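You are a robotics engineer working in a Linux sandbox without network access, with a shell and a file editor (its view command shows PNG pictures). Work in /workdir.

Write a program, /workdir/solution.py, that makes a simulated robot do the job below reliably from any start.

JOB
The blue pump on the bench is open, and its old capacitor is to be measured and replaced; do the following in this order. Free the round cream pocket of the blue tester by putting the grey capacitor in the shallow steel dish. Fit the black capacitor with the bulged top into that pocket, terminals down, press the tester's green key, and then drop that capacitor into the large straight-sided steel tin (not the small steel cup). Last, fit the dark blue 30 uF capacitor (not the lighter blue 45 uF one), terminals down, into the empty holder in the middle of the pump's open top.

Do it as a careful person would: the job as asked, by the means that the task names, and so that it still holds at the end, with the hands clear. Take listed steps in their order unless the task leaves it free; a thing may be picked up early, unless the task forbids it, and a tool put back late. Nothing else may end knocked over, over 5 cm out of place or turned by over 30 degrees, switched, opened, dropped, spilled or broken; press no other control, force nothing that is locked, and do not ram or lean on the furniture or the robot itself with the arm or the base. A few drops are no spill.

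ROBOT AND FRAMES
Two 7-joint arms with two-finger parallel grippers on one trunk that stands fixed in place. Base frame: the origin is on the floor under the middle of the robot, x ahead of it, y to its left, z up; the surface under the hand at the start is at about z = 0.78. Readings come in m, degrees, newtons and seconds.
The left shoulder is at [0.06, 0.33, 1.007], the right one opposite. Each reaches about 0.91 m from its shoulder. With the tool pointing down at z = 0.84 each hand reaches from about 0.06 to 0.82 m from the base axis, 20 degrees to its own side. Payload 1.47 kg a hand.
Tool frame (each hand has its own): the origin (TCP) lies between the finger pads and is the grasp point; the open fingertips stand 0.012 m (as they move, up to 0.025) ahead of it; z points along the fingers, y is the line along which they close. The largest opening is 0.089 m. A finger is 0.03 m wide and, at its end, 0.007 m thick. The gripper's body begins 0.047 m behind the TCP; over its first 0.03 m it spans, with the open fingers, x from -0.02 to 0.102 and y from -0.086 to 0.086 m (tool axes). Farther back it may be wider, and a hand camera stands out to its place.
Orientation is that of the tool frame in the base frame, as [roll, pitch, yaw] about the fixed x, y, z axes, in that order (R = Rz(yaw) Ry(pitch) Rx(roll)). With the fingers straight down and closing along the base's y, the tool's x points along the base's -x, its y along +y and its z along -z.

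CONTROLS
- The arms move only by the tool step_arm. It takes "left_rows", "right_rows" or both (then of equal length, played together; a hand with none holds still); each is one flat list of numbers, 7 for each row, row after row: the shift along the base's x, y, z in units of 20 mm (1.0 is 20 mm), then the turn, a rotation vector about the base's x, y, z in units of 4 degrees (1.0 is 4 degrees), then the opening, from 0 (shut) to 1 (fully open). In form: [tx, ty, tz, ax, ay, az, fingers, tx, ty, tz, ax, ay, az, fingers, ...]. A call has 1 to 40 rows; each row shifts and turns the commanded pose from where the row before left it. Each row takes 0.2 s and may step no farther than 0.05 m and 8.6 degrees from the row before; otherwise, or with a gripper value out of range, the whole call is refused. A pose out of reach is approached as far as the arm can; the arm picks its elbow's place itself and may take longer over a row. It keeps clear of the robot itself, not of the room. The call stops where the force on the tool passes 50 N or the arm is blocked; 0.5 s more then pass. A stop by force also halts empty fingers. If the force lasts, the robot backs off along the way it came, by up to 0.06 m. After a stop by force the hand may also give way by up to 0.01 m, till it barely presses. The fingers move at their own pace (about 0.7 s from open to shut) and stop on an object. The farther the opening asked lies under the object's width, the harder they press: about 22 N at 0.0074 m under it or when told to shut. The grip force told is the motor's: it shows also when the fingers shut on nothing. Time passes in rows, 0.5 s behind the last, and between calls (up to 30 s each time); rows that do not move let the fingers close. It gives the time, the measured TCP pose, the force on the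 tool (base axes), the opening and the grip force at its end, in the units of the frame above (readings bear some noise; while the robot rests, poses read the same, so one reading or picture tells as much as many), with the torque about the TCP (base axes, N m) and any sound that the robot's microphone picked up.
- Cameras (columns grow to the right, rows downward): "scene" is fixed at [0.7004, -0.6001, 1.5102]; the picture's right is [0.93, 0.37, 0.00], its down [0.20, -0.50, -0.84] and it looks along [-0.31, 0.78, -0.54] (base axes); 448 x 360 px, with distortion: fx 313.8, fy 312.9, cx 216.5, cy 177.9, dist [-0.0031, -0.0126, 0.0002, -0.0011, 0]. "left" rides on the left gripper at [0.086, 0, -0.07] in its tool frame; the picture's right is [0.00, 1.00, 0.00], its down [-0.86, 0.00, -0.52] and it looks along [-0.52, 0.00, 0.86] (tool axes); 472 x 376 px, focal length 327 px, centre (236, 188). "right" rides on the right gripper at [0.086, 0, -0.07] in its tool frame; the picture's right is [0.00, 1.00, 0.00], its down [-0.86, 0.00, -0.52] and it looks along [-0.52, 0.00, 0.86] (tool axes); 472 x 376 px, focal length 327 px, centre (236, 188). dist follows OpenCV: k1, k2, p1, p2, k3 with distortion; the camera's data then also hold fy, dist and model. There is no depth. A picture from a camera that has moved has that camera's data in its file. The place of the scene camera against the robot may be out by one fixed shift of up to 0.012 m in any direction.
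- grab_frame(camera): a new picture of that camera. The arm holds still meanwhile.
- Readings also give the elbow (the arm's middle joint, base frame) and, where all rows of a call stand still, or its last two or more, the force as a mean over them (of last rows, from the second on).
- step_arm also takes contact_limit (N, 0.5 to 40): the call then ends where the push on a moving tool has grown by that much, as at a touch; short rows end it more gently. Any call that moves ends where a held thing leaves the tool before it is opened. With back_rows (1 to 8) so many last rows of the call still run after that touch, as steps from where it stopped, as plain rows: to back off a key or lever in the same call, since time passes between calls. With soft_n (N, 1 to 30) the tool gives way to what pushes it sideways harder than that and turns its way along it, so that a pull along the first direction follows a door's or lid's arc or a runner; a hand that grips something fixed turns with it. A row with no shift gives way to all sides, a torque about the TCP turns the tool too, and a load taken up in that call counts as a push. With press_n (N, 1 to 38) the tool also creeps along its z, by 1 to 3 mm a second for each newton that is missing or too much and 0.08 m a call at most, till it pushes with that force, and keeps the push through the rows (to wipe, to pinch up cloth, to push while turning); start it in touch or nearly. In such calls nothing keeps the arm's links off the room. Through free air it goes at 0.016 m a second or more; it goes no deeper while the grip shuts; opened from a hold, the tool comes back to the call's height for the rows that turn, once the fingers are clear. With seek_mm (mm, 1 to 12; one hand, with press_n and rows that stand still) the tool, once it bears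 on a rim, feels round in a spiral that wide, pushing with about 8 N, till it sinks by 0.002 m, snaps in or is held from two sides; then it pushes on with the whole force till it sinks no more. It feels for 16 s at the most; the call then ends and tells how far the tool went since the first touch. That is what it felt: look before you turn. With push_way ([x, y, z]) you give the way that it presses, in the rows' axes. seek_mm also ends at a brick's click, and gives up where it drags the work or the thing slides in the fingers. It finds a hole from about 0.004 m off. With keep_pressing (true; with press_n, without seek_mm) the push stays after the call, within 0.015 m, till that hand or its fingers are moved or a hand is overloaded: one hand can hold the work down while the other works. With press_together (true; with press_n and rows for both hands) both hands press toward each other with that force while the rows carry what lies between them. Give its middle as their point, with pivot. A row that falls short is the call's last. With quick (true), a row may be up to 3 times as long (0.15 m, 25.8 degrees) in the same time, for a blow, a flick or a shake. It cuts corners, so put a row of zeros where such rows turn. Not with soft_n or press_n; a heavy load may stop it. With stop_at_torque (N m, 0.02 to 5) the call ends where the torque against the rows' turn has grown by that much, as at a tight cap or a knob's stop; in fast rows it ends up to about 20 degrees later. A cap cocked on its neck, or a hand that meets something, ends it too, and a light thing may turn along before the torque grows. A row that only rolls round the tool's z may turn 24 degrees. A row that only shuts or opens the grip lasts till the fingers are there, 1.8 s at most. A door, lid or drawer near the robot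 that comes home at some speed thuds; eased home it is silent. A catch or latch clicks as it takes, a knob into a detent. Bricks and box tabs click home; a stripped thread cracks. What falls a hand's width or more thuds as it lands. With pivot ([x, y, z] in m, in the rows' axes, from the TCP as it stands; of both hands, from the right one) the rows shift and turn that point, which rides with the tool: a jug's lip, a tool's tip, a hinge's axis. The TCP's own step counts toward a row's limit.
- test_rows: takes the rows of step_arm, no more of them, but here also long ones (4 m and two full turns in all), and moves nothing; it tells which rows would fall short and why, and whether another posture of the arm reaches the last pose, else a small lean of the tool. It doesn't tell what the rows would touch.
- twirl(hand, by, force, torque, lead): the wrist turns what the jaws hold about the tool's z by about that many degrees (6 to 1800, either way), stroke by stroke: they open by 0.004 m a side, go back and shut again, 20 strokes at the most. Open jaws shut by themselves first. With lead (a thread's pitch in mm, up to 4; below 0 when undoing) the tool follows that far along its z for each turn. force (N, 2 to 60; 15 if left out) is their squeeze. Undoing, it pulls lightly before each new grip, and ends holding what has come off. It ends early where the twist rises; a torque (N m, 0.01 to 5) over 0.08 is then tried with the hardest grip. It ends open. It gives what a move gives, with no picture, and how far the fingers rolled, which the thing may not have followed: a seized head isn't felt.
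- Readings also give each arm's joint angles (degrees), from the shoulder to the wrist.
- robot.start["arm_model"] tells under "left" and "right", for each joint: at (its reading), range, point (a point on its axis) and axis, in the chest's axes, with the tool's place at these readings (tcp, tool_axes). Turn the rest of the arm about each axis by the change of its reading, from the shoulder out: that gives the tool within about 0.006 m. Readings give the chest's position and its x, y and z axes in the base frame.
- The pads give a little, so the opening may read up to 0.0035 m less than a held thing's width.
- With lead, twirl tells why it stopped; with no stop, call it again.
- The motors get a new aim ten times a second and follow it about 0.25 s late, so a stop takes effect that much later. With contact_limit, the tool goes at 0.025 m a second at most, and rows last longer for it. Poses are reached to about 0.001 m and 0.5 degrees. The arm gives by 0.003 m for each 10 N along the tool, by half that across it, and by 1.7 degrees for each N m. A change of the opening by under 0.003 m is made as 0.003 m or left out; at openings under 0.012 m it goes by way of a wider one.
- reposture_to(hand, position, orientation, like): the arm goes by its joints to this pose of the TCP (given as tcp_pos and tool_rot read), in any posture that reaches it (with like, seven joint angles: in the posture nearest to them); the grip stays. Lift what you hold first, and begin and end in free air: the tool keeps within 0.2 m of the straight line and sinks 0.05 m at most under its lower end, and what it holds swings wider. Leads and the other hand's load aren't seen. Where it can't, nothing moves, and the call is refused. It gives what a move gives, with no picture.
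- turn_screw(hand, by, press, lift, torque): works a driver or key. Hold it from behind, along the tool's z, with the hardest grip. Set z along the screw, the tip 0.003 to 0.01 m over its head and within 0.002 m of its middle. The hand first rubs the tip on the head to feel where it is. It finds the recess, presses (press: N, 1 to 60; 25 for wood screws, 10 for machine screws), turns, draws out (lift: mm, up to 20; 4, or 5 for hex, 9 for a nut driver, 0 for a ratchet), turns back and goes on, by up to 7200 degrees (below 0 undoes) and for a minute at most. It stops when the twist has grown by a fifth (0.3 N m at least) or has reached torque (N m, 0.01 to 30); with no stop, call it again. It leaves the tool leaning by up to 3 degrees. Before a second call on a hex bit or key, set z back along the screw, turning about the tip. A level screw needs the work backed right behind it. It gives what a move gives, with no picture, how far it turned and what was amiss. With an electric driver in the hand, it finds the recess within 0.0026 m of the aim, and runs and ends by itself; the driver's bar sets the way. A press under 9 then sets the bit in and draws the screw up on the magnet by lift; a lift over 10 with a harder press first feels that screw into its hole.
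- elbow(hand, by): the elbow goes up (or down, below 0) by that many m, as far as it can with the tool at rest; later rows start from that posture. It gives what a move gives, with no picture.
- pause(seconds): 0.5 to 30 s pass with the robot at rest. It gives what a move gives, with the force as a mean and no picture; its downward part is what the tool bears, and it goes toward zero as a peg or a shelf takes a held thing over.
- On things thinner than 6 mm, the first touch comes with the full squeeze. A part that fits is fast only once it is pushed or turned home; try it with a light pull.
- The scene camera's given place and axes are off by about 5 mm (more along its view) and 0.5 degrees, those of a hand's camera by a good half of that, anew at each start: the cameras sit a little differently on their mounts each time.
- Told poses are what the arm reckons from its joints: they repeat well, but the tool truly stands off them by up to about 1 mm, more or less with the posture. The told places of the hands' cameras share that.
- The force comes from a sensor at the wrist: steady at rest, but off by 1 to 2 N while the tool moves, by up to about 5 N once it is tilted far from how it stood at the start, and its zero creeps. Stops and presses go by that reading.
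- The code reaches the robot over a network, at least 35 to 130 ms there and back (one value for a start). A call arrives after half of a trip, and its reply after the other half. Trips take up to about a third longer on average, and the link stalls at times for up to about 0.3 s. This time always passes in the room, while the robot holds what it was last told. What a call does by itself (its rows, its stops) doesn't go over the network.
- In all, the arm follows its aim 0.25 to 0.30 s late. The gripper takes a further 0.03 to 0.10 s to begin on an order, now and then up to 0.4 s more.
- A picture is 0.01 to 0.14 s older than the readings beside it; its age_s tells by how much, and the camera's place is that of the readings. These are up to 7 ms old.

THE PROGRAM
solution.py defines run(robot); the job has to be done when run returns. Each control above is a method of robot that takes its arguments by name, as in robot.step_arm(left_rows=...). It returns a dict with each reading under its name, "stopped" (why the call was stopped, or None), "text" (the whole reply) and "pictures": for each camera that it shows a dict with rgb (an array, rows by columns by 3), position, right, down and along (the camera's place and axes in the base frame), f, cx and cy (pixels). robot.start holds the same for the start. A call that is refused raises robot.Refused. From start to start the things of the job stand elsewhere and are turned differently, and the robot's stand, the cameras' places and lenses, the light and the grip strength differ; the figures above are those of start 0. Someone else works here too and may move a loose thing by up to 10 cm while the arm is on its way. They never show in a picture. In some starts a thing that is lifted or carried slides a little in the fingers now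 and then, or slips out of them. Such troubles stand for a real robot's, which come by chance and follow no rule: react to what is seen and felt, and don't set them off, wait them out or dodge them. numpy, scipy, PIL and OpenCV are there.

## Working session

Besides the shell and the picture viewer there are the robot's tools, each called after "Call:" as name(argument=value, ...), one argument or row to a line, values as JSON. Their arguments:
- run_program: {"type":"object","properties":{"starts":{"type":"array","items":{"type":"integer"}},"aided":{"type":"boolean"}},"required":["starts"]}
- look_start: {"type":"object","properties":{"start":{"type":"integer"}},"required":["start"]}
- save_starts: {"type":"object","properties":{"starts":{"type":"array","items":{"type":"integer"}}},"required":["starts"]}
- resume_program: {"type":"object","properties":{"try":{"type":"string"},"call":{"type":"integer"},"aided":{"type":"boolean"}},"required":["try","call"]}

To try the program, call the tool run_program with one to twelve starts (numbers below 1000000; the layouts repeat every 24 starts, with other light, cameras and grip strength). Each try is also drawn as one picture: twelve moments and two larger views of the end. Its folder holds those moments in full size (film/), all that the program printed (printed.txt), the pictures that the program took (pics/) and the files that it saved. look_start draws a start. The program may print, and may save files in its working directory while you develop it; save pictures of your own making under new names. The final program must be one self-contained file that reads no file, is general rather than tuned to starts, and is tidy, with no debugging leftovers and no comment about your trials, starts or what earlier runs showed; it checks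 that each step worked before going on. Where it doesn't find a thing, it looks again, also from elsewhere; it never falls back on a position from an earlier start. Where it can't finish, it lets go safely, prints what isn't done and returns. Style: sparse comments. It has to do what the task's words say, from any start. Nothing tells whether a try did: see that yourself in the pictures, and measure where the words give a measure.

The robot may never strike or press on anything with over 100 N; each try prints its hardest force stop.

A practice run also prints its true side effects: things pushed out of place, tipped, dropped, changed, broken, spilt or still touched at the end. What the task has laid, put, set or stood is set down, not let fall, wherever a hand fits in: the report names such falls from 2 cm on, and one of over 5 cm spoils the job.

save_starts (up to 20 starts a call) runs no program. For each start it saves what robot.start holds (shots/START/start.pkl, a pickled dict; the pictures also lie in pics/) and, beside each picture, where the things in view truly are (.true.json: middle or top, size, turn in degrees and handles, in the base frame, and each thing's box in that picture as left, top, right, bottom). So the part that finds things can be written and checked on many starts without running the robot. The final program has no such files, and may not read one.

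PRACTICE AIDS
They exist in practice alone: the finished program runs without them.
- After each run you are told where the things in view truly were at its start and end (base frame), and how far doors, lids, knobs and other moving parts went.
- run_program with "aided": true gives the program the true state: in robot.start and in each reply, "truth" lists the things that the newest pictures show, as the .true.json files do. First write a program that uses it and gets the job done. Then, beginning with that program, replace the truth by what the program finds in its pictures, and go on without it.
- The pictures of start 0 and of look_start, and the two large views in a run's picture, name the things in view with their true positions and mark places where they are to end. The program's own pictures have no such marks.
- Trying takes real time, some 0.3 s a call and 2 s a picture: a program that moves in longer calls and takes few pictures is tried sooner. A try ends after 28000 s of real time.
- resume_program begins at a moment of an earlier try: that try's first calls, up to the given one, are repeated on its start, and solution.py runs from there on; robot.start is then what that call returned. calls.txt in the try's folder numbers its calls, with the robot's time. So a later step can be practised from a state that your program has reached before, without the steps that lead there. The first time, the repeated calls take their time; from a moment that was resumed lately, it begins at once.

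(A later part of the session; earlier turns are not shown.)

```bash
    """Which arm takes a capacitor, how it is to sit in the fingers, and where it goes."""
    arm: Arm
    load: Capacitor
    stance: Stance
    target: str = None


def angle_between(axes, other):
    return np.arccos(np.clip((np.trace(axes.T @ other) - 1) / 2, -1, 1))


def load_for(name, tilt, height, short=0.0):
    """A capacitor in the tool frame, with the TCP that high over its terminals and that short of its axis."""
    axis = np.array([np.sin(tilt), 0, -np.cos(tilt)])
    return Capacitor(name, short * np.sign(tilt) * np.array([np.cos(tilt), 0, np.sin(tilt)]) - height * axis, axis)


def grip_height(load):
    return -load.foot @ load.axis


def resting_tilt(load):
    """The tool's tilt that stands the load upright or, if it is held square across, lays it level."""
    tilt = np.arctan2(load.axis[0], -load.axis[2])
    return tilt if abs(tilt) < np.radians(83) else tilt - np.copysign(np.pi / 2, tilt)


class Planner:
    """Chooses arms and stances that are in reach and clear of everything known."""

    def __init__(self, bench, arms):
        self.bench, self.arms = bench, arms
        self.active = arms[0]
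        self.homes = []  # places where things were seen to stand on the bench

    def other(self, arm):
        return self.arms[arm is self.arms[0]]

    def rest_posture(self, arm):
        yaw = np.sign(arm.model.shoulder[1]) * np.radians(50)
        spot = at_height(arm.model.shoulder + 0.26 * heading(yaw), 1.3)
        return arm.model.solve(spot, tool_axes(yaw, np.radians(20)))[0][0]

    def obstacles(self, arm, without=(), floor=BENCH_Z, resting=True):
        found = self.bench.obstacles(without, floor)
        other = self.other(arm)
        other.model.add_to(found, self.rest_posture(other) if resting else other.q)
        return found

    def best(self, arm, stances, obstacles, load=None):
        """The cheapest of the stances, or None if the arm can take none of them."""
        stops = np.array([stance.stops for stance in stances])
        count, each = stops.shape[:2]
        q, reached = arm.model.solve(stops.reshape(-1, 3), np.repeat([stance.axes for stance in stances], each, 0))
        close, far = (room.reshape(count, each).min(1)
                      for room in arm.model.clearance(q, obstacles, stances[0].opening, load))
        q = np.unwrap(q.reshape(count, each, 7), axis=1)
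        slack = np.minimum(q - arm.model.limits[:, 0], arm.model.limits[:, 1] - q).min((1, 2))
        cost = (80 * np.maximum(0.035 - far, 0) + 60 * np.maximum(0.012 - close, 0) + 6 * np.maximum(0.3 - slack, 0)
                + 0.5 * np.abs(q[:, :, 4]).max(1) + 0.3 * np.abs(q[:, 0, 6]) + 0.3 * (arm is not self.active))
        fits = (reached.reshape(count, each).all(1) & (np.ptp(q, axis=1).max(1) < 1.2)
                & (close > 0) & (far > 0.006) & (slack > 0.04))
        for stance, more in zip(stances, cost):
            stance.cost += more
        return min((stance for stance, fit in zip(stances, fits) if fit), key=lambda stance: stance.cost, default=None)

    def view_stance(self, arm, point, distance, like=None):
        """A stance that aims the camera at a point, with the tool turned as nearly like the given axes as can be."""
        bearing = arm.model.bearing(point)
        like = tool_axes(bearing, LEVEL_VIEW) if like is None else like
        yaws = (np.arctan2(like[0, 1], -like[1, 1]), bearing, bearing - 0.8, bearing + 0.8)
        in_the_way = self.bench.obstacles(CAP_LENGTH, 0)
        stances = []
        for axes in [like] + [tool_axes(yaw, tilt) for yaw in yaws for tilt in TILTS]:
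            back = -axes @ CAMERA_AXES[2]
            hidden = in_the_way.distance(point + np.arange(0.08, distance, 0.02)[:, None] * back).min() < 0.01
            stances += [Stance(axes, [point + more * distance * back - axes @ CAMERA_PLACE],
                               3 * (angle_between(axes, like) + abs(np.log(more)) + hidden), FULL_OPENING)
                        for more in (1, 0.8, 1.3, 1.7)]
        return self.best(arm, stances, self.obstacles(arm, floor=CARRY_Z - 0.02), arm.load)

    def pick_stance(self, arm, cap, load, like=None):
        obstacles = self.obstacles(arm, [cap.name])
        for opening in (GRASP_OPENING, NARROW_OPENING):
            stances = []
            for axes in cap.axes @ tool_axes(YAWS, np.arctan2(load.axis[0], -load.axis[2])):
                grasp, roll = cap.foot - axes @ load.foot, axes[2, 1]
                if abs(roll) < 0.72:
                    way = unit(UP - roll * axes[:, 1])
                    hover = grasp + 0.06 * way + max(CARRY_Z - 0.01 - grasp[2], 0.02) * UP
                    cost = 2 * abs(roll) + (0 if like is None else angle_between(axes, like))
                    stances.append(Stance(axes, [grasp, grasp + 0.025 * way, grasp + 0.06 * way, hover], cost, opening))
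            stance = self.best(arm, stances, obstacles)
            if stance:
                stance.cost += opening == NARROW_OPENING
                return stance
        return None

    def put_stance(self, arm, load, target, like=None):
        """Its stops: where the fingers let go, half way up, over the target, and where it can be seen from."""
        shape, place, tilt = ROUNDS[target], self.bench.places[target], resting_tilt(load)
        low = max(shape.floor, shape.rim + 0.018 - grip_height(load)) if target == "tin" else shape.floor
        over = max(shape.rim + 0.035, CARRY_Z + 0.01)
        underside = load.moved(tool_axes(0, tilt), 0).underside
        ahead, _, above = tool_axes(0, tilt) @ CAMERA_PLACE - underside
        hidden = max(ahead + (CAP_RADIUS - ahead) * (above + over - shape.rim) / (above - h) for h in (0, 0.085))
        back = 0 if target == "spot" else hidden + 0.037
        stances = []
        for yaw in arm.model.bearing(place) + YAWS:
            axes = tool_axes(yaw, tilt)
            stops = [at_height(place, z) - load.moved(axes, 0).underside for z in (low, (low + over) / 2, over)]
            stances.append(Stance(axes, stops + [stops[-1] - back * heading(yaw)],
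                                  0 if like is None else 0.3 * angle_between(axes, like)))
        return self.best(arm, stances, self.obstacles(arm, [load.name]))

    def key_stance(self, arm):
        stances = []
        for tilt in TILTS:
            tip = np.array([-0.014 * (tilt > 0), 0, finger_tip(0)])
            for axes in tool_axes(arm.model.bearing(self.bench.places["key"]) + YAWS, tilt):
                touch = at_height(self.bench.places["key"], KEY_TOP) - axes @ tip
                stances.append(Stance(axes, [touch + h * UP for h in (-KEY_TRAVEL, 0.02, 0.06)], abs(tilt - 0.3), 0))
        return self.best(arm, stances, self.obstacles(arm))

    def grips(self, cap, loads):
        plans = [Plan(arm, load, self.pick_stance(arm, cap, load)) for arm in self.arms for load in loads]
        return [plan for plan in plans if plan.stance]

    def upright_grips(self, cap, target):
        """Grips as deep as the sockets on the way allow."""
        height = 0.077 if target == "holder" or cap.foot[2] > 1 else 0.068
        plans = self.grips(cap, [load_for(cap.name, tilt, height) for tilt in TILTS])
        for plan in plans:
            plan.stance.cost += 1.5 * abs(resting_tilt(plan.load) - LEVEL_VIEW)
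        return plans

    def cheapest(self, plans, target):
        best, least = None, np.inf
        for plan in sorted(plans, key=lambda plan: plan.stance.cost):
            put = plan.stance.cost < least and self.put_stance(plan.arm, plan.load, target)
            if put and plan.stance.cost + put.cost < least:
                best, least = Plan(plan.arm, plan.load, plan.stance, target), plan.stance.cost + put.cost
        return best

    def free_spots(self, name, near):
        """Roomy places on the part of the bench where things were seen to stand."""
        hull = cv2.convexHull(np.float32(self.homes))
        low, high = np.min(self.homes, 0), np.max(self.homes, 0)
        spots = np.array([(x, y, 0.8) for x in np.arange(low[0], high[0], 0.015) for y in np.arange(low[1], high[1], 0.015)
                          if cv2.pointPolygonTest(hull, (float(x), float(y)), False) > 0])
        obstacles = self.bench.obstacles([name], 0)
        room = np.minimum(obstacles.distance(spots), obstacles.distance(spots + 0.15 * UP))
        worth = np.minimum(room, 0.09) - 0.1 * np.linalg.norm(spots[:, :2] - near[:2], axis=1)
        worth[room < 0.045] = -np.inf
        for _ in range(10):
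            if np.isfinite(worth.max()):
                spot = spots[worth.argmax()]
                worth[np.linalg.norm(spots - spot, axis=1) < 0.045] = -np.inf
                yield spot[:2]

    def by_a_spot(self, plans, name, near, target=None):
        """The best of the grips that can set the capacitor down at a free spot, from which the target is in reach."""
        for spot in self.free_spots(name, near) if plans else ():
            self.bench.places["spot"] = spot
            plan = self.cheapest(plans, "spot")
            standing = Capacitor(name, at_height(spot, BENCH_Z), UP)
            if plan and (target is None or self.cheapest(self.upright_grips(standing, target), target)):
                return plan
        return None

    def plan(self, cap, target):
        """Straight to the target if possible; else to stand it up, or at least to lay it in the open."""
        if cap.upright:
            plans = self.upright_grips(cap, target)
            return self.cheapest(plans, target) or self.by_a_spot(plans, cap.name, cap.foot, target)
        to_stand = [load_for(cap.name, tilt, 0.064, 0.011) for tilt in np.radians([-56, -48, -40, 66, 74])]
        to_lay = [load_for(cap.name, tilt, height, 0.01) for tilt in (-np.pi / 2, np.pi / 2)
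                  for height in (0.042, 0.027, 0.057, 0.012, 0.072)]
        return (self.by_a_spot(self.grips(cap, to_stand), cap.name, cap.foot, target)
                or self.by_a_spot(self.grips(cap, to_lay), cap.name, cap.foot))
E
cat > src/f_job.py <<'E'


# ------------------------------------------------------------------ the job

ATTEMPTS = 14


class Job:
    def __init__(self, robot):
        self.robot = robot
        self.bench = Bench()
        self.arms = [Arm(robot, hand, self.bench) for hand in ("left", "right")]
        self.planner = Planner(self.bench, self.arms)

    # ---- getting about

    def lift_clear(self, arm, obstacles):
        centres, radii, close = arm.model.balls(arm.q[None], arm.opening, arm.load)
        heights = np.arange(0, 0.2, 0.01)
        room = (obstacles.distance(centres[:, :close] + heights[:, None, None] * UP) - radii[:close]).min(1)
        if room[0] < 0.01 < room.max():
            arm.move(arm.aim + heights[np.argmax(room > min(0.025, room.max() - 0.001))] * UP, pace=0.015)

    def travel(self, arm, goal):
        """Take the arm to a posture, over everything loose and round everything tall."""
        obstacles = self.planner.obstacles(arm, floor=CARRY_Z - 0.02, resting=False)
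        self.lift_clear(arm, obstacles)
        rolls = [roll for roll in goal[6] + 2 * np.pi * np.arange(-1, 2) if abs(roll) < 4.2]
        goal = np.append(goal[:6], min(rolls, key=lambda roll: abs(roll - arm.q[6])))
        stops = arm.model.route(arm.q, goal, obstacles, arm.opening, arm.load)
        if stops is None:
            rest = self.planner.rest_posture(arm)
            legs = [arm.model.route(a, b, obstacles, arm.opening, arm.load) for a, b in ((arm.q, rest), (rest, goal))]
            if None in legs:
                raise Retry("there is no clear way")
            stops = legs[0] + legs[1]
        for stop in stops:
            start = arm.q
            count = int(np.abs(stop - start).max() / np.radians(75)) + 1
            for i in range(1, count + 1):
                arm.swing(start + (stop - start) * i / count)

    def rest(self, arm):
        goal = self.planner.rest_posture(arm)
        if np.abs(arm.q - goal).max() > 0.3:
            self.travel(arm, goal)

    def take(self, arm, stance):
        """Go to the last stop of a stance, with the other arm out of the way."""
        if stance is None:
            raise Retry("the place is out of reach")
        self.rest(self.planner.other(arm))
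        self.planner.active = arm
        self.travel(arm, arm.model.solve(stance.stops[-1], stance.axes)[0][0])

    # ---- finding things

    def look_at(self, point, distance, like=None, arms=None):
        arms = arms or [arm for arm in self.arms if arm.load] or self.arms
        options = [(self.planner.view_stance(arm, point, distance, like), arm) for arm in arms]
        stance, arm = min(options, key=lambda option: option[0].cost if option[0] else np.inf)
        self.take(arm, stance)
        if not arm.load and arm.asked < 1:
            arm.grip(FULL_OPENING)
        return arm.look()

    def tour(self, near, z, wide=False):
        """Views of a place and of its surroundings, or of all that is in reach."""
        spots = [near, *(near + 0.2 * heading(np.radians([180, 60, -60, 120, -120, 0]))[:, :2])]
        if wide:
            spots += list(0.55 * heading(np.radians([0, 35, -35, 70, -70]))[:, :2])
        for spot in spots:
            try:
                yield self.look_at(at_height(spot, z), 0.42 if z < 1 else 0.3), spot
            except Retry as why:
                print(f"no view from here: {why}")

    def find_round(self, name, near, reach, views=()):
        place = search_round(views, name, near, reach) if views else None
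        if place is None:
            for view, spot in self.tour(near, CIRCLES[name][0][1], wide=True):
                place = search_round([view], name, *((near, reach) if name == "pocket" else (spot, 0.3)))
                if place is not None:
                    break
            else:
                raise GiveUp(f"the {name} cannot be found")
        self.bench.places[name] = place

    def candidates(self, views, name, near, reach, colour_needed, **options):
        """The distinct poses that the pictures bear out and that lie outside all other things."""
        obstacles, found = self.bench.obstacles([name]), []
        for cap, support, colour in search_capacitor(views, name, near, reach, **options):
            if (support > 0.45 and colour > colour_needed and obstacles.distance(cap.middle) > 0.009
                    and all(np.linalg.norm(cap.middle[:2] - other.middle[:2]) > 0.03 for other in found)):
                found.append(cap)
        return found

    def find_capacitor(self, name):
        """Look for a capacitor that may stand or lie anywhere, and confirm it from two sides."""
        for view, spot in self.tour(self.bench.lost[name], 0.8):
            self.refresh(view, but=name)
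            for guess in self.candidates([view], name, spot, 0.24, 0.25, levels=LEVELS, fallen=True)[:3]:
                try:
                    close = self.look_at(guess.middle, 0.25)
                    levels = [level for level in LEVELS if abs(level - guess.underside[2]) < 0.08]
                    for cap in self.candidates([close], name, guess.middle, 0.05, 0.25, levels=levels, fallen=True)[:1]:
                        arm = self.planner.active
                        aside = tool_axes(arm.model.bearing(cap.middle), 0.1 if arm.axes[2, 2] > -0.92 else 1.0)
                        views = [close, self.look_at(cap.middle, 0.24, aside, [arm])]
                        cap = bright_end_first(close, cap) if cap.axis[2] < 0.5 else cap
                        cap, support, colour = fit_capacitor(views, cap)
                        if support > 0.45 and colour > 0.4:
                            return self.bench.note(cap)
                except Retry as why:
                    print(f"no closer view: {why}")
        raise GiveUp(f"the {name} capacitor cannot be found")

    def track(self, view, name):
        """Note where the picture shows a round thing, at or near its known place; tell whether it does."""
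        place, support = fit_round([view], name, self.bench.places[name])
        if support < 0.46:
            place = search_round([view], name, self.bench.places[name], 0.13)
        if place is not None:
            self.bench.places[name] = place
        return place is not None

    def follow(self, view, cap, needed=0.42):
        """The capacitor as the picture shows it, at or near its known place; or None."""
        seen, support, colour = fit_capacitor([view], cap)
        if support > needed and colour > 0.15:
            return self.bench.note(seen)
        moved = self.candidates([view], cap.name, cap.foot, 0.13, 0.42) if cap.upright else None
        return self.bench.note(moved[0]) if moved else None

    def refresh(self, view, but=None):
        """Keep up with the loose things in a picture, which may have been moved."""
        def in_view(place):
            return np.abs(view.project(at_height(place, 0.82)) - view.centre).max() < 300

        for name in ("dish", "tin"):
            if name in self.bench.places and in_view(self.bench.places[name]):
                self.track(view, name)
        for cap in list(self.bench.capacitors.values()):
            if cap.name != but and in_view(cap.middle):
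                self.follow(view, cap, 0.55)

    def confirm(self, view, cap, tolerance, needed=0.42):
        seen = self.follow(view, cap, needed)
        if seen is None:
            self.bench.lose(cap.name, cap.middle)
            raise Retry(f"the {cap.name} capacitor is not where it was")
        if np.linalg.norm(seen.middle - cap.middle) > tolerance:
            raise Retry(f"the {cap.name} capacitor has moved")
        return seen

    def survey(self):
        bench = self.bench
        views = [arm.look(self.robot.start["pictures"][arm.hand]) for arm in self.arms]
        self.find_round("key", np.array([0.45, 0.0]), 0.8, views)
        self.find_round("pocket", bench.places["key"], KEY_TO_POCKET + 0.012, views)
        self.find_round("holder", bench.beside_pocket((-0.05, 0.3)), 0.3, views)
        middle = bench.beside_pocket((-0.2, 0.05))
        for name in ("dish", "tin"):
            self.find_round(name, middle, 0.45, views)
        bench.note(Capacitor("grey", at_height(bench.places["pocket"], ROUNDS["pocket"].floor), UP))
        for name in ("black", "blue"):
            bench.lose(name, middle)
            found = self.candidates(views, name, middle, 0.45, 0.45)
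            cap = bench.note(found[0]) if found else self.find_capacitor(name)
            self.planner.homes.append(cap.middle[:2])
        self.planner.homes += list(bench.places.values())

    # ---- handling

    def pick(self, plan):
        arm, load = plan.arm, plan.load
        cap = self.bench.capacitors[load.name]
        view = self.look_at(cap.point(0.06), 0.28, plan.stance.axes if cap.upright else None, [arm])
        self.refresh(view, but=cap.name)
        cap = self.confirm(view, cap, 0.02)
        stance = self.planner.pick_stance(arm, cap, load, plan.stance.axes)
        self.take(arm, stance)
        seen = self.confirm(arm.look(), cap, 0.008)
        axes = Rotation.from_rotvec(np.cross(cap.axis, seen.axis)).as_matrix() @ stance.axes
        grasp = seen.foot - axes @ load.foot
        arm.move(grasp + stance.stops[2] - stance.stops[0], axes, stance.opening)
        if arm.move(grasp, axes, contact_limit=6) and np.linalg.norm(arm.tcp - grasp) > 0.004:
            self.bench.lose(cap.name, cap.middle)
            raise Retry(f"the fingers met something beside the {cap.name} capacitor")
        if cap.upright:
            self.confirm(arm.look(), seen, 0.006, 0.3)
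        arm.grip(0)
        self.bench.lose(cap.name, cap.middle)
        if not 0.037 < arm.opening < 0.044:
            arm.grip(stance.opening)
            raise Retry(f"the grasp missed the {cap.name} capacitor")
        arm.load = load
        arm.look()
        arm.move(arm.tcp + 0.04 * UP, pace=0.01)

    def lower(self, arm, target, axes, z, **options):
        """Bring the load's underside to a height over the middle of the target."""
        return arm.move(at_height(self.bench.places[target], z) - arm.load.moved(axes, 0).underside, axes, **options)

    def put(self, arm, target):
        """Set the load down in the target; a loose grip is first renewed if it has to go into a socket."""
        name, shape = arm.load.name, ROUNDS[target]
        stance = self.planner.put_stance(arm, arm.load, target, arm.axes)
        self.take(arm, stance)
        view, planned = arm.look(), self.bench.places[target]
        if target != "spot" and not self.track(view, target):
            self.find_round(target, planned, 0.15)
            raise Retry(f"the {target} was not where it had been")
        if np.linalg.norm(self.bench.places[target] - planned) > 0.02:
            raise Retry(f"the {target} has moved")

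        def upright():
            return tool_axes(np.arctan2(stance.axes[0, 1], -stance.axes[1, 1]), resting_tilt(arm.load))

        self.lower(arm, target, upright(), max(arm.held.underside[2], shape.rim + 0.03))
        self.lower(arm, target, upright(), shape.rim + 0.012, contact_limit=5)
        view, planned = arm.look(), self.bench.places[target]
        if target in ("dish", "tin") and self.track(view, target):
            if np.linalg.norm(self.bench.places[target] - planned) > 0.012:
                raise Retry(f"the {target} has moved")
        if arm.held.underside[2] > shape.rim + 0.003:
            self.lower(arm, target, upright(), shape.rim + 0.005, contact_limit=5)
        if target == "tin":
            deep_enough = shape.rim - 0.03
            arm.move(at_height(arm.aim, stance.stops[0][2]), contact_limit=5)
        else:
            deep_enough = shape.floor + 0.012
            arm.move(arm.aim + (shape.floor - 0.02 - arm.held.underside[2]) * UP, contact_limit=5)
        if arm.held.underside[2] > deep_enough:
            arm.look()
        if arm.held.underside[2] > deep_enough and target in SOCKETS:
            arm.move(arm.aim, press_n=8, seek_mm=7, push_way=[0, 0, -1])
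            arm.look()
        if arm.held.underside[2] > deep_enough:
            raise Retry(f"the {name} capacitor does not go down into the {target}")
        cap, arm.load = arm.held, None
        cap = self.bench.note(cap.moved(np.eye(3), (shape.floor - cap.underside[2]) * UP))
        arm.grip(GRASP_OPENING)
        arm.move(at_height(arm.aim, stance.stops[2][2] + 0.01))
        return cap

    def transfer(self, name, target):
        """Bring a capacitor into a round thing and see that it is there, starting over after each mishap."""
        goal, set_down = target, False
        for _ in range(ATTEMPTS):
            try:
                if not self.planner.active.load:
                    cap = self.bench.capacitors.get(name) or self.find_capacitor(name)
                    inside = self.bench.holds(target, cap)
                    if inside and (set_down or target == "tin"):
                        return
                    plan = self.planner.plan(cap, target)
                    if plan is None and inside:
                        return
                    if plan is None:
                        raise GiveUp(f"the {name} capacitor cannot be grasped where it is")
                    goal, set_down = plan.target, False
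                    self.pick(plan)
                arm = self.planner.active
                cap = self.put(arm, goal)
                set_down = goal == target
                view = arm.look()
                self.refresh(view, but=name)
                self.confirm(view, cap, 0.1)
            except Retry as why:
                print(why)
        raise GiveUp(f"the {name} capacitor does not get into the {target}")

    def press_key(self):
        options = [(self.planner.key_stance(arm), arm) for arm in self.arms]
        stance, arm = min(options, key=lambda option: option[0].cost if option[0] else np.inf)
        if stance is None:
            raise GiveUp("the key is out of reach")
        if not self.track(self.look_at(at_height(self.bench.places["key"], KEY_TOP), 0.22, stance.axes, [arm]), "key"):
            self.find_round("key", self.bench.places["key"], 0.15)
        stance = self.planner.key_stance(arm)
        arm.grip(0)
        self.take(arm, stance)
        down, near, above = stance.stops
        arm.move(near - 0.01 * UP, stance.axes)
        free = arm.force
        if not arm.move(down - 0.004 * UP, contact_limit=3):
            raise Retry("the fingers missed the key")
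        top, clicked = arm.tcp[2], False
        for _ in range(20):
            arm.move(arm.aim + at_height(0.0004 * (arm.force - free), -0.003))
            clicked |= "click" in arm.heard
            if (arm.force - free)[2] > 40 or top - arm.tcp[2] > (0.0034 if clicked else 0.005):
                break
        arm.move(above)
        if not clicked:
            raise Retry("the key did not click")

    def test(self):
        for _ in range(3):
            try:
                return self.press_key()
            except Retry as why:
                print(why)
        raise GiveUp("the key cannot be pressed")

    def let_go(self):
        """Set down whatever is still held, and take the hands away."""
        arm = self.planner.active
        for _ in range(3):
            try:
                if arm.load and self.planner.by_a_spot([Plan(arm, arm.load, Stance(arm.axes, []))], arm.load.name, arm.tcp):
                    self.put(arm, "spot")
                if arm.load:
                    arm.move(at_height(arm.aim, BENCH_Z), contact_limit=5)
                    arm.load = None
                    arm.grip(GRASP_OPENING)
                return self.rest(arm)
            except Retry as why:
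                print(why)

    def work(self):
        steps = [("find the things on the bench", self.survey),
                 ("put the grey capacitor in the dish", lambda: self.transfer("grey", "dish")),
                 ("fit the black capacitor into the tester", lambda: self.transfer("black", "pocket")),
                 ("press the green key", self.test),
                 ("drop the black capacitor into the tin", lambda: self.transfer("black", "tin")),
                 ("fit the dark blue capacitor into the pump", lambda: self.transfer("blue", "holder"))]
        try:
            while steps:
                steps[0][1]()
                steps.pop(0)
        except GiveUp as why:
            print(f"Giving up: {why}.")
        self.let_go()
        print("Not done: " + "; ".join(words for words, _ in steps) + "." if steps else "The job is done.")


def run(robot):
    Job(robot).work()
E
cat > tools/plan_test.py <<'E'
import os; os.environ['OMP_NUM_THREADS']=os.environ['OPENBLAS_NUM_THREADS']='1'
import sys,time; sys.path.insert(0,'tools')
from dev import *
S=load('abcdef')
class Fake:
    class Refused(Exception): pass
    def __init__(s,st): s.start=st
def setup(s):
    st=start(s); P=truth(s)
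    J=S.Job(Fake(st))
    for n in ('dish','tin','pocket','key','holder'): J.bench.places[n]=P[n]
    for n in S.CAP_LENGTH: J.bench.capacitors[n]=S.Capacitor(n,S.at_height(P[n],.801 if n=='grey' else .78),S.UP)
    J.planner.homes=list(P.values())
    return J,P
def say(J,p):
    if p is None: return 'NONE'
    put=J.planner.put_stance(p.arm,p.load,p.target)
    return f"{p.arm.hand[0]} t{np.degrees(np.arctan2(p.load.axis[0],-p.load.axis[2])):3.0f} {p.stance.cost:.1f}+{put.cost:.1f}"+(' SPOT' if p.target=='spot' else '')+(' narrow' if p.stance.opening<.06 else '')
if __name__=='__main__':
  for s in range(int(sys.argv[1]),24,2):
    J,P=setup(s); out=[]; t=time.time()
    for n,tg in (('grey','dish'),('black','pocket'),('black','tin'),('blue','holder')):
        p=J.planner.plan(J.bench.capacitors[n],tg); out.append(say(J,p))
        if p: J.planner.active=p.arm
        J.bench.capacitors[n]=S.Capacitor(n,S.at_height(P[tg],S.ROUNDS[tg].floor),S.UP)
        if tg=='pocket': out.append('key '+str([round(k.cost,1) if k else None for k in map(J.planner.key_stance,J.arms)]))
    print(s,' | '.join(out).replace('np.float64',''),round(time.time()-t,1),flush=True)
E
sed -i "s/S=load('abcd')/S=load('abc')/" tools/vis.py; sed -i "s#open('/tmp/sol_dev.py','w').write(src)#open('/tmp/sol_dev.py','w').write(src) if len(parts)>5 else 0#" tools/dev.py
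python tools/plan_test.py 0 > v/a.txt 2>&1 & python tools/plan_test.py 1 > v/b.txt 2>&1; wait; cat v/a.txt v/b.txt
```

```text
[[-175.0, 175.0], [-116.0, 118.0], [-175.0, 175.0], [-3.0, 181.0], [-175.0, 175.0], [-95.0, 178.0], [-175.0, 175.0]]
0 l t 31 0.6+0.0 | l t 10 1.0+0.1 | key [(0.5), (0.6)] | r t 20 0.7+1.5 | l t  0 1.9+0.3 8.6
2 l t 31 0.2+0.0 | l t 20 0.4+0.0 | key [(1.0), (1.8)] | l t 20 0.4+0.8 | l t 31 0.8+0.4 9.3
4 r t 40 1.4+0.7 | r t 48 0.5+0.0 | key [None, (0.9)] | r t 48 0.6+1.4 | l t 31 0.8+0.5 8.4
6 l t 31 0.2+0.0 | l t 31 0.3+0.1 | key [(0.6), (0.6)] | l t 10 0.6+1.1 | l t 20 0.4+0.2 6.8
8 l t 31 0.2+0.0 | l t 20 0.4+0.0 | key [(0.6), (0.8)] | l t 10 0.7+0.8 | l t 10 0.6+0.6 9.9
10 l t 31 0.6+0.0 | l t 20 0.4+0.5 | key [(0.7), (0.6)] | r t 31 0.5+1.3 | l t 20 0.7+0.5 8.6
12 l t 31 0.5+0.0 | r t 20 1.0+0.3 | key [(2.1), (0.3)] | r t 31 0.2+1.0 | l t 20 0.6+0.5 8.8
14 l t 31 0.6+0.0 | l t 31 0.0+0.7 | key [(0.7), (0.6)] | r t 31 0.5+1.3 | l t 20 0.6+0.5 8.4
16 r t  0 1.2+0.3 | r t 31 1.2+0.1 | key [None, (0.3)] | r t 20 0.4+0.8 | r t 62 1.3+1.8 12.3
18 l t 31 0.6+0.0 | l t 20 0.4+0.5 | key [(0.7), (0.6)] | r t 31 0.5+1.3 | l t 20 0.7+0.5 7.5
20 r t 31 0.5+0.3 | r t 31 0.3+0.1 | key [None, (0.6)] | r t 20 0.4+1.0 | r t 40 2.5+0.9 7.5
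22 l t 31 0.2+0.0 | l t 31 0.1+0.1 | key [(1.0), (1.8)] | l t 31 0.2+1.9 | l t 31 0.2+0.4 9.8
1 l t 31 0.8+0.0 | l t 31 0.6+0.7 | key [(2.2), (0.7)] | r t 31 0.5+1.3 | r t 40 0.7+0.7 12.3
3 l t 31 0.2+0.0 | l t 31 0.2+0.1 | key [(0.6), (0.8)] | l t 10 0.7+1.0 | l t 10 0.8+0.6 8.2
5 l t 31 0.8+0.0 | l t 31 0.2+0.7 | key [(2.2), (0.7)] | r t 40 0.7+1.5 | l t  0 1.6+0.3 10.4
7 l t 31 0.1+0.0 | l t 20 0.4+0.0 | key [(0.7), (0.8)] | l t 10 0.7+0.7 | l t 20 0.3+0.3 9.1
9 l t 31 0.6+0.0 | r t 31 0.4+0.4 | key [(1.0), (0.3)] | r t 31 0.2+1.5 | r t 55 0.7+1.1 8.6
11 r t 31 0.5+0.3 | r t 20 0.6+0.0 | key [None, (0.6)] | r t 20 0.4+1.2 | r t 31 0.7+0.6 8.6
13 r t 31 0.5+0.3 | r t 20 0.4+0.0 | key [None, (0.7)] | r t 10 0.7+1.0 | r t 31 0.0+0.5 11.5
15 r t 20 0.7+0.3 | r t 31 0.2+0.1 | key [None, (0.5)] | r t 31 0.2+1.0 | r t 31 0.3+0.7 10.0
17 l t 31 0.5+0.0 | l t 31 0.0+0.6 | key [(1.1), (0.6)] | r t 31 0.4+1.3 | l t 10 0.9+0.4 9.6
19 r t 31 0.4+0.4 | r t 31 0.3+0.1 | key [(2.7), (0.5)] | r t 31 0.1+1.0 | l t 20 0.7+0.5 8.7
21 r t 31 0.5+1.3 | r t 20 0.7+0.0 | key [None, (0.3)] | r t 31 0.2+1.0 | r t 62 1.3+1.9 9.6
23 l t 31 0.5+0.0 | r t 20 0.7+0.3 | key [(2.1), (0.3)] | r t 31 0.2+1.0 | r t 55 0.9+1.0 7.1
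```

```bash
cd /workdir && ls && wc -l src/*.py && cat src/a_base.py src/b_motion.py
```

```text
pics
runs
shots
solution.py
src
src_aided
start0
tools
v
  109 src/a_base.py
  284 src/b_motion.py
  341 src/c_eyes.py
   84 src/d_arm.py
  201 src/e_plan.py
  340 src/f_job.py
 1359 total
"""Test the pump's old capacitor, scrap it, and fit the new one."""
from dataclasses import dataclass

import cv2
import numpy as np
from scipy.spatial.transform import Rotation

UP = np.array([0.0, 0.0, 1.0])
BENCH_Z = 0.78
CARRY_Z = 0.895  # nothing loose on the bench stands higher

CAP_RADIUS = 0.02
CAP_LENGTH = {"grey": 0.085, "black": 0.09, "blue": 0.085}
KEY_RADIUS, KEY_TOP, KEY_TRAVEL, KEY_TO_POCKET = 0.012, 0.842, 0.004, 0.095


@dataclass(frozen=True)
class Round:
    """Measures of an upright round container."""
    inner: float
    outer: float
    floor: float
    rim: float


ROUNDS = {
    "pocket": Round(0.0225, 0.034, 0.801, 0.835),
    "holder": Round(0.022, 0.0245, 1.049, 1.094),
    "dish": Round(0.062, 0.075, 0.7935, 0.822),
    "tin": Round(0.057, 0.060, 0.784, 0.87),
    "spot": Round(0.0, 0.0, BENCH_Z, BENCH_Z),  # a free place on the bench, for taking a new grip
}
SOCKETS = ("pocket", "holder")


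class Retry(Exception):
    """The step under way has to begin again with a new look."""


class GiveUp(Exception):
    """The job cannot be finished."""


def unit(v):
    return v / np.linalg.norm(v, axis=-1, keepdims=True)


def heading(yaw):
    yaw = np.asarray(yaw, float)
    return np.stack([np.cos(yaw), np.sin(yaw), 0 * yaw], -1)


def at_height(xy, z):
    return np.array([xy[0], xy[1], z])


def tool_axes(yaw, tilt):
    """Fingers closing level, leaning by tilt from straight down toward yaw, the camera leading."""
    out = heading(yaw)
    tilt = np.asarray(tilt, float)[..., None]
    x = np.cos(tilt) * out + np.sin(tilt) * UP
    z = np.sin(tilt) * out - np.cos(tilt) * UP
    return np.stack([x, np.cross(z, x), z], -1)


@dataclass
class Capacitor:
    """The middle of the terminal end, and the way from there to the top."""
    name: str
    foot: np.ndarray
    axis: np.ndarray

    @property
    def length(self):
        return CAP_LENGTH[self.name]

    @property
    def upright(self):
        return self.axis[2] > 0.98

    @property
    def middle(self):
        return self.point(self.length / 2)

    @property
    def axes(self):
        side = unit(np.cross(self.axis, (1e-4, 0, 1)))
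        return np.stack([side, np.cross(self.axis, side), self.axis], 1)

    def point(self, height):
        return self.foot + np.multiply.outer(height, self.axis)

    @property
    def underside(self):
        """The point on which it rests."""
        return self.foot if self.axis[2] > 0.7 else self.middle - CAP_RADIUS * UP

    def moved(self, turn, shift):
        return Capacitor(self.name, turn @ self.foot + shift, turn @ self.axis)

    def settled(self):
        """The same without the errors of measurement that the bench rules out."""
        if self.upright:
            return Capacitor(self.name, self.point(0.07) - 0.07 * UP, UP)
        ends = self.point(np.array([0, self.length]))
        if abs(self.axis[2]) < 0.15 and self.underside[2] < BENCH_Z + 0.007:
            ends[:, 2] = BENCH_Z + CAP_RADIUS
        return Capacitor(self.name, ends[0], unit(ends[1] - ends[0]))


# ---------------------------------------------------------------- obstacles

class Obstacles:
    """Upright tubes, boxes and rods, for distance queries."""

    def __init__(self, floor=BENCH_Z):
        self.floor = floor
        self.tubes, self.boxes, self.rods = [], [], []

    def tube(self, xy, outer, top, inner=-1.0):
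        self.tubes.append((xy[0], xy[1], outer, inner, top))

    def box(self, origin, axes, low, high, top):
        self.boxes.append((origin, axes, (np.add(low, high)) / 2, np.subtract(high, low) / 2, top))

    def rod(self, a, b, radius):
        self.rods.append((np.asarray(a, float), np.subtract(b, a), radius))

    def distance(self, points):
        def prism(side, z, top):
            return np.hypot(np.maximum(side, 0), np.maximum(z - top, 0)) + np.minimum(np.maximum(side, z - top), 0)

        x, y, z = points[..., 0], points[..., 1], points[..., 2]
        best = z - self.floor
        for cx, cy, outer, inner, top in self.tubes:
            r = np.hypot(x - cx, y - cy)
            best = np.minimum(best, prism(np.maximum(r - outer, inner - r), z, top))
        for origin, axes, middle, half, top in self.boxes:
            d = np.abs((points[..., :2] - origin) @ axes.T - middle) - half
            side = np.linalg.norm(np.maximum(d, 0), axis=-1) + np.minimum(d.max(-1), 0)
            best = np.minimum(best, prism(side, z, top))
        for a, ab, radius in self.rods:
            t = np.clip((points - a) @ ab / (ab @ ab + 1e-12), 0, 1)
            best = np.minimum(best, np.linalg.norm(points - a - t[..., None] * ab, axis=-1) - radius)
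        return best


class Bench:
    """Where the things are, as last seen."""

    def __init__(self):
        self.places = {}
        self.capacitors = {}
        self.lost = {}  # where each missing capacitor was last

    def note(self, cap):
        self.capacitors[cap.name] = cap.settled()
        return self.capacitors[cap.name]

    def lose(self, name, near):
        self.capacitors.pop(name, None)
        self.lost[name] = near[:2]

    def axes(self):
        """The tester's depth (toward its switch box) and length (from key to pocket)."""
        along = unit(self.places["pocket"] - self.places["key"])
        return np.array([[along[1], -along[0]], along])

    def beside_pocket(self, offset):
        return self.places["pocket"] + offset @ self.axes()

    def holds(self, target, cap):
        shape, off = ROUNDS[target], np.linalg.norm(cap.middle[:2] - self.places[target])
        if target in SOCKETS:
            return cap.upright and off < 0.007 and abs(cap.foot[2] - shape.floor) < 0.008
        return off < shape.inner - 0.012 and cap.underside[2] < shape.rim - 0.008

    def obstacles(self, without=(), floor=BENCH_Z):
        found = Obstacles(floor if "holder" in self.places else 1.13)
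        found.tube((-0.09, 0.0), 0.05, 2.0)  # the robot's mast
        if "pocket" in self.places:
            self.add_tester(found)
        if "holder" in self.places:
            self.add_pump(found)
        for name, shape in ROUNDS.items():
            if name in self.places and shape.outer:
                found.tube(self.places[name], shape.outer, shape.rim, shape.inner)
                found.tube(self.places[name], shape.outer, shape.floor)
        for name, cap in self.capacitors.items():
            if name not in without:
                found.rod(cap.point(0.012), cap.point(cap.length - 0.012), CAP_RADIUS + 0.002)
        return found

    def add_tester(self, found):
        axes, pocket = self.axes(), self.places["pocket"]
        found.box(pocket, axes, (-0.072, -0.28), (0.072, 0.058), 0.802)
        found.box(pocket, axes, (-0.072, -0.28), (0.072, -0.045), 0.831)
        found.box(pocket, axes, (-0.05, -0.26), (0.05, -0.145), 0.842)  # its meter
        found.box(pocket, axes, (0.21, -0.29), (0.38, 0.19), 1.09)  # switch box
        found.box(pocket, axes, (0.175, -0.26), (0.21, 0.16), 1.02)  # its lever and plug
        found.tube(self.beside_pocket((0.29, -0.21)), 0.04, 2.0)  # its conduit
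        found.tube(self.beside_pocket((0.147, 0.0)), 0.06, 0.905)  # jug
        found.tube(self.beside_pocket((0.152, -0.155)), 0.05, 0.875)  # cup

    def add_pump(self, found):
        axes, holder = self.axes(), self.places["holder"]
        found.tube(holder, 0.08, ROUNDS["holder"].rim, ROUNDS["holder"].inner)
        found.tube(holder, 0.095, 0.93)
        for corner in ((1, 1), (1, -1), (-1, 1), (-1, -1)):
            found.tube(holder + 0.062 * np.array(corner) @ axes, 0.018, 1.09)
            found.tube(holder + 0.062 * np.array(corner) @ axes, 0.006, 1.116)
        found.tube(holder + (0, -0.12) @ axes, 0.028, 1.085)  # outlet pipe
        found.tube(holder + (0, -0.12) @ axes, 0.048, 0.97)
        cord = [at_height(holder + offset @ axes, z) for offset, z in (
            ((-0.08, 0), 1.065), ((-0.12, -0.005), 1.055), ((-0.132, -0.007), 1.016), ((-0.11, -0.055), 0.97),
            ((-0.07, -0.103), 0.945), ((-0.012, -0.148), 0.915), ((0.055, -0.185), 0.895))]
        cord += [at_height(self.beside_pocket(offset), z) for offset, z in (
            ((0.02, 0.115), 0.87), ((0.11, 0.103), 0.846), ((0.19, 0.1), 0.88))]
        for a, b in zip(cord, cord[1:]):
            found.rod(a, b, 0.012)


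# --------------------------------------------------------------- kinematics

FULL_OPENING = 0.0887


def finger_tip(opening):
    """How far the fingertips stand ahead of the TCP; their links swing forward as they close."""
    return np.sqrt(0.055 ** 2 - (opening / 2 - 0.009) ** 2) - 0.030


def gripper_balls(opening):
    """Rows of x, y, z, radius in the tool frame; the fingers come first."""
    tip, half = finger_tip(opening), opening / 2
    fingers = [(x, s * (half + 0.004), tip - back, 0.006)
               for s in (-1, 1) for x in (-0.01, 0.01) for back in (0.005, 0.018, 0.031)]
    links = [(0, s * y, z, r) for s in (-1, 1) for y, z, r in (
        (half + 0.014, tip - 0.045, 0.018), (half + 0.026, tip - 0.062, 0.018), (half / 2 + 0.04, -0.075, 0.026),
        (0.015, -0.07, 0.026), (0.042, -0.068, 0.024), (0.02, -0.095, 0.042), (0.015, -0.13, 0.045))]
    rest = [(0.088, 0, -0.078, 0.028), (0.062, 0, -0.11, 0.024), (0, 0, -0.17, 0.048), (0, 0, -0.21, 0.052),
            (0, 0, -0.247, 0.056)]
    return np.array(fingers + links + rest), len(fingers)


class Kinematics:
    """One arm's joints, for many postures at once."""

    def __init__(self, start, hand):
        model = start["arm_model"][hand]
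        chest, origin = np.array(start["chest axes"]).T, np.array(start["chest position"])
        self.zero = np.radians(model["at"])
        self.limits = np.radians(model["range"]) + np.radians([6, -6])
        self.limits[3, 0] = np.radians(38)  # the elbow stays bent
        self.points = np.array(model["point"]) @ chest.T + origin
        self.axes = unit(np.array(model["axis"]) @ chest.T)
        self.tcp = chest @ model["tcp"] + origin
        self.tool = Rotation.from_matrix(chest @ np.array(model["tool_axes"]).T).as_matrix()
        self.shoulder = self.points[0]
        self.sense = np.sign(self.axes[0, 2])

    def forward(self, q):
        turn, shift = np.eye(3)[None], np.zeros((1, 3))
        points, axes = np.empty((2, len(q), 7, 3))
        for j in range(7):
            points[:, j] = turn @ self.points[j] + shift
            axes[:, j] = turn @ self.axes[j]
            k = np.cross(np.eye(3), self.axes[j])
            angle = (q[:, j] - self.zero[j])[:, None, None]
            turn = turn @ (np.eye(3) + np.sin(angle) * k + (1 - np.cos(angle)) * (k @ k))
            shift = points[:, j] - turn @ self.points[j]
        return turn @ self.tcp + shift, turn @ self.tool, points, axes

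    def bearing(self, point):
        way = np.asarray(point)[..., :2] - self.shoulder[:2]
        return np.arctan2(way[..., 1], way[..., 0])

    def plain_posture(self, position, axes):
        """A first guess, with the elbow up and the whole arm in one upright plane."""
        flange = position - 0.247 * axes[..., 2]
        yaw = self.bearing(flange)
        out = heading(yaw)
        lean = np.arctan2((axes[..., 2] * out).sum(-1), -axes[..., 2, 2])
        r = ((flange - self.shoulder) * out).sum(-1) - 0.076 * np.cos(lean)
        z = flange[:, 2] - self.shoulder[2] - 0.076 * np.sin(lean)
        reach = np.clip(np.hypot(r, z), 0.15, 0.64)
        upper = np.arctan2(r, z) - np.arccos((reach ** 2 + 0.298 ** 2 - 0.351 ** 2) / (2 * reach * 0.298)) - 0.177
        bend = np.arccos((reach ** 2 - 0.298 ** 2 - 0.351 ** 2) / (2 * 0.298 * 0.351)) + 0.4
        side = np.cross(UP, out)
        roll = np.arctan2(-(axes[..., 1] * out).sum(-1), -(axes[..., 1] * side).sum(-1))
        none = np.zeros_like(yaw)
        return np.stack([self.sense * yaw, upper, none, bend, none, np.pi - lean - upper - bend,
                         self.sense * roll], -1)

    def solve(self, position, axes, seed=None):
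        """Joint angles for each pose, and whether they reach it; without a seed, the elbow is kept up."""
        position = np.atleast_2d(position)
        axes = np.broadcast_to(axes, (len(position), 3, 3))
        q = self.plain_posture(position, axes) if seed is None else np.broadcast_to(seed, (len(position), 7))
        pull = np.array([0, 0, -0.4, 0, -0.1, 0, 0]) * (seed is None)
        for step in range(24):
            q = np.clip(q, *self.limits.T)
            tcp, tool, points, joints = self.forward(q)
            turn = Rotation.from_matrix(axes @ tool.transpose(0, 2, 1)).as_rotvec()
            miss = np.hstack([position - tcp, 0.3 * turn])
            jac = np.concatenate([np.cross(joints, tcp[:, None] - points), 0.3 * joints], 2)
            drift = pull * q * (step < 16)
            want = miss - (drift[:, None] @ jac)[:, 0]
            gram = jac.transpose(0, 2, 1) @ jac + 1e-4 * np.eye(6)
            change = drift + (jac @ np.linalg.solve(gram, want[..., None]))[..., 0]
            q = q + change / np.maximum(1, np.abs(change).max(1, keepdims=True) / 0.35)
        return np.clip(q, *self.limits.T), np.linalg.norm(miss, axis=1) < 0.0005

    def balls(self, q, opening, load=None):
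        """Balls that cover the gripper, its load and the arm; how many of them are fingers and load."""
        tcp, tool, points, joints = self.forward(q)
        local, close = gripper_balls(opening)
        if load is not None:
            held = np.c_[load.point(np.array([0.018, 0.04, 0.065])), np.full(3, CAP_RADIUS + 0.002)]
            local, close = np.vstack([held, local]), close + 3
        centres = [tcp[:, None] + local[:, :3] @ tool.transpose(0, 2, 1)]
        radii = list(local[:, 3])
        shoulder, elbow, wrist = points[:, 1], points[:, 3], points[:, 5]
        back = joints[:, 4] * np.sign(((elbow - wrist) * joints[:, 4]).sum(1, keepdims=True))
        links = [(wrist + t * back + s * 0.045 * joints[:, 5], 0.055) for t in (0, 0.07) for s in (-1, 1)]
        links += [(wrist + 0.14 * back, 0.07), (wrist + 0.21 * back, 0.07), (wrist + 0.28 * back, 0.08)]
        links += [(elbow, 0.1), ((elbow + shoulder) / 2, 0.075)]
        centres += [centre[:, None] for centre, _ in links]
        radii += [radius for _, radius in links]
        return np.concatenate(centres, 1), np.array(radii), close

    def clearance(self, q, obstacles, opening, load=None):
        """The room left round the fingers and load, and round the rest of the arm."""
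        centres, radii, close = self.balls(q, opening, load)
        room = obstacles.distance(centres) - radii
        off_base = centres[:, :-4] - self.shoulder
        base = np.hypot(np.linalg.norm(off_base[..., :2], axis=-1), np.maximum(off_base[..., 2], 0))
        room[:, :-4] = np.minimum(room[:, :-4], base - 0.07 - radii[:-4])
        return room[:, :close].min(1), room[:, close:].min(1)

    def add_to(self, obstacles, q):
        (tcp,), (tool,), (points,), _ = self.forward(q[None])
        obstacles.tube(self.shoulder, 0.09, self.shoulder[2] + 0.08)
        obstacles.rod(tcp - 0.05 * tool[:, 2], tcp - 0.22 * tool[:, 2], 0.11)
        obstacles.rod(points[5], points[3], 0.11)
        obstacles.rod(points[3], self.shoulder, 0.1)

    def route(self, start, goal, obstacles, opening, load=None):
        """The shortest chain of straight joint moves, by up to two stops, that stays clear; or None."""
        def room(q):
            return np.minimum(*self.clearance(q, obstacles, opening, load))

        def clear(a, b):
            count = int(np.abs(b - a).max() / 0.03) + 2
            t = np.linspace(0, 1, count)
            ends = np.minimum(room(np.array([a, b])) - 0.002, 0.02)
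            gone = 0.1 * np.abs(b - a).max()
            need = np.minimum(0.02, np.minimum(ends[0] + gone * t, ends[1] + gone * (1 - t)))
            return (room(a + t[:, None] * (b - a)) >= need).all()

        if clear(start, goal):
            return [goal]
        (p0, p1), tools, _, _ = self.forward(np.array([start, goal]))
        tilt = np.arccos(-tools[:, 2, 2])
        spots, axes = [], []
        for t in (0, 0.25, 0.5, 0.75, 1):
            middle = p0 + t * (p1 - p0)
            far = np.linalg.norm(middle[:2] - self.shoulder[:2])
            for inward in (0, 0.08, 0.16, 0.26):
                for z in (1.0, 1.07, 1.15, 1.23, 1.32):
                    for swing in (-0.35, 0, 0.35):
                        yaw = self.bearing(middle) + swing
                        spots.append(at_height(self.shoulder + max(far - inward, 0.22) * heading(yaw), z))
                        axes.append(tool_axes(yaw, tilt[0] + t * (tilt[1] - tilt[0])))
        stops, reached = self.solve(np.array(spots), np.array(axes))
        raised, _ = self.solve(np.array([p + h * UP for p in (p0, p1) for h in (0.05, 0.12, 0.2)]),
                               np.repeat(tools, 3, 0), np.repeat([start, goal], 3, 0))
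        stops = np.vstack([stops[reached], raised])
        stops = stops[room(stops) > 0.025]
        weight = np.array([1, 1, 0.6, 0.8, 0.3, 0.3, 0.15])
        first, last = (np.linalg.norm((stops - end) * weight, axis=1) for end in (start, goal))
        for i in np.argsort(first + last)[:80]:
            if clear(start, stops[i]) and clear(stops[i], goal):
                return [stops[i], goal]
        outs = [i for i in np.argsort(2 * first + last)[:60] if clear(start, stops[i])]
        ins = [i for i in np.argsort(first + 2 * last)[:60] if clear(stops[i], goal)]
        pairs = sorted((first[i] + np.linalg.norm((stops[i] - stops[j]) * weight) + last[j], i, j)
                       for i in outs for j in ins)
        for _, i, j in pairs[:300]:
            if clear(stops[i], stops[j]):
                return [stops[i], stops[j], goal]
        return None
```

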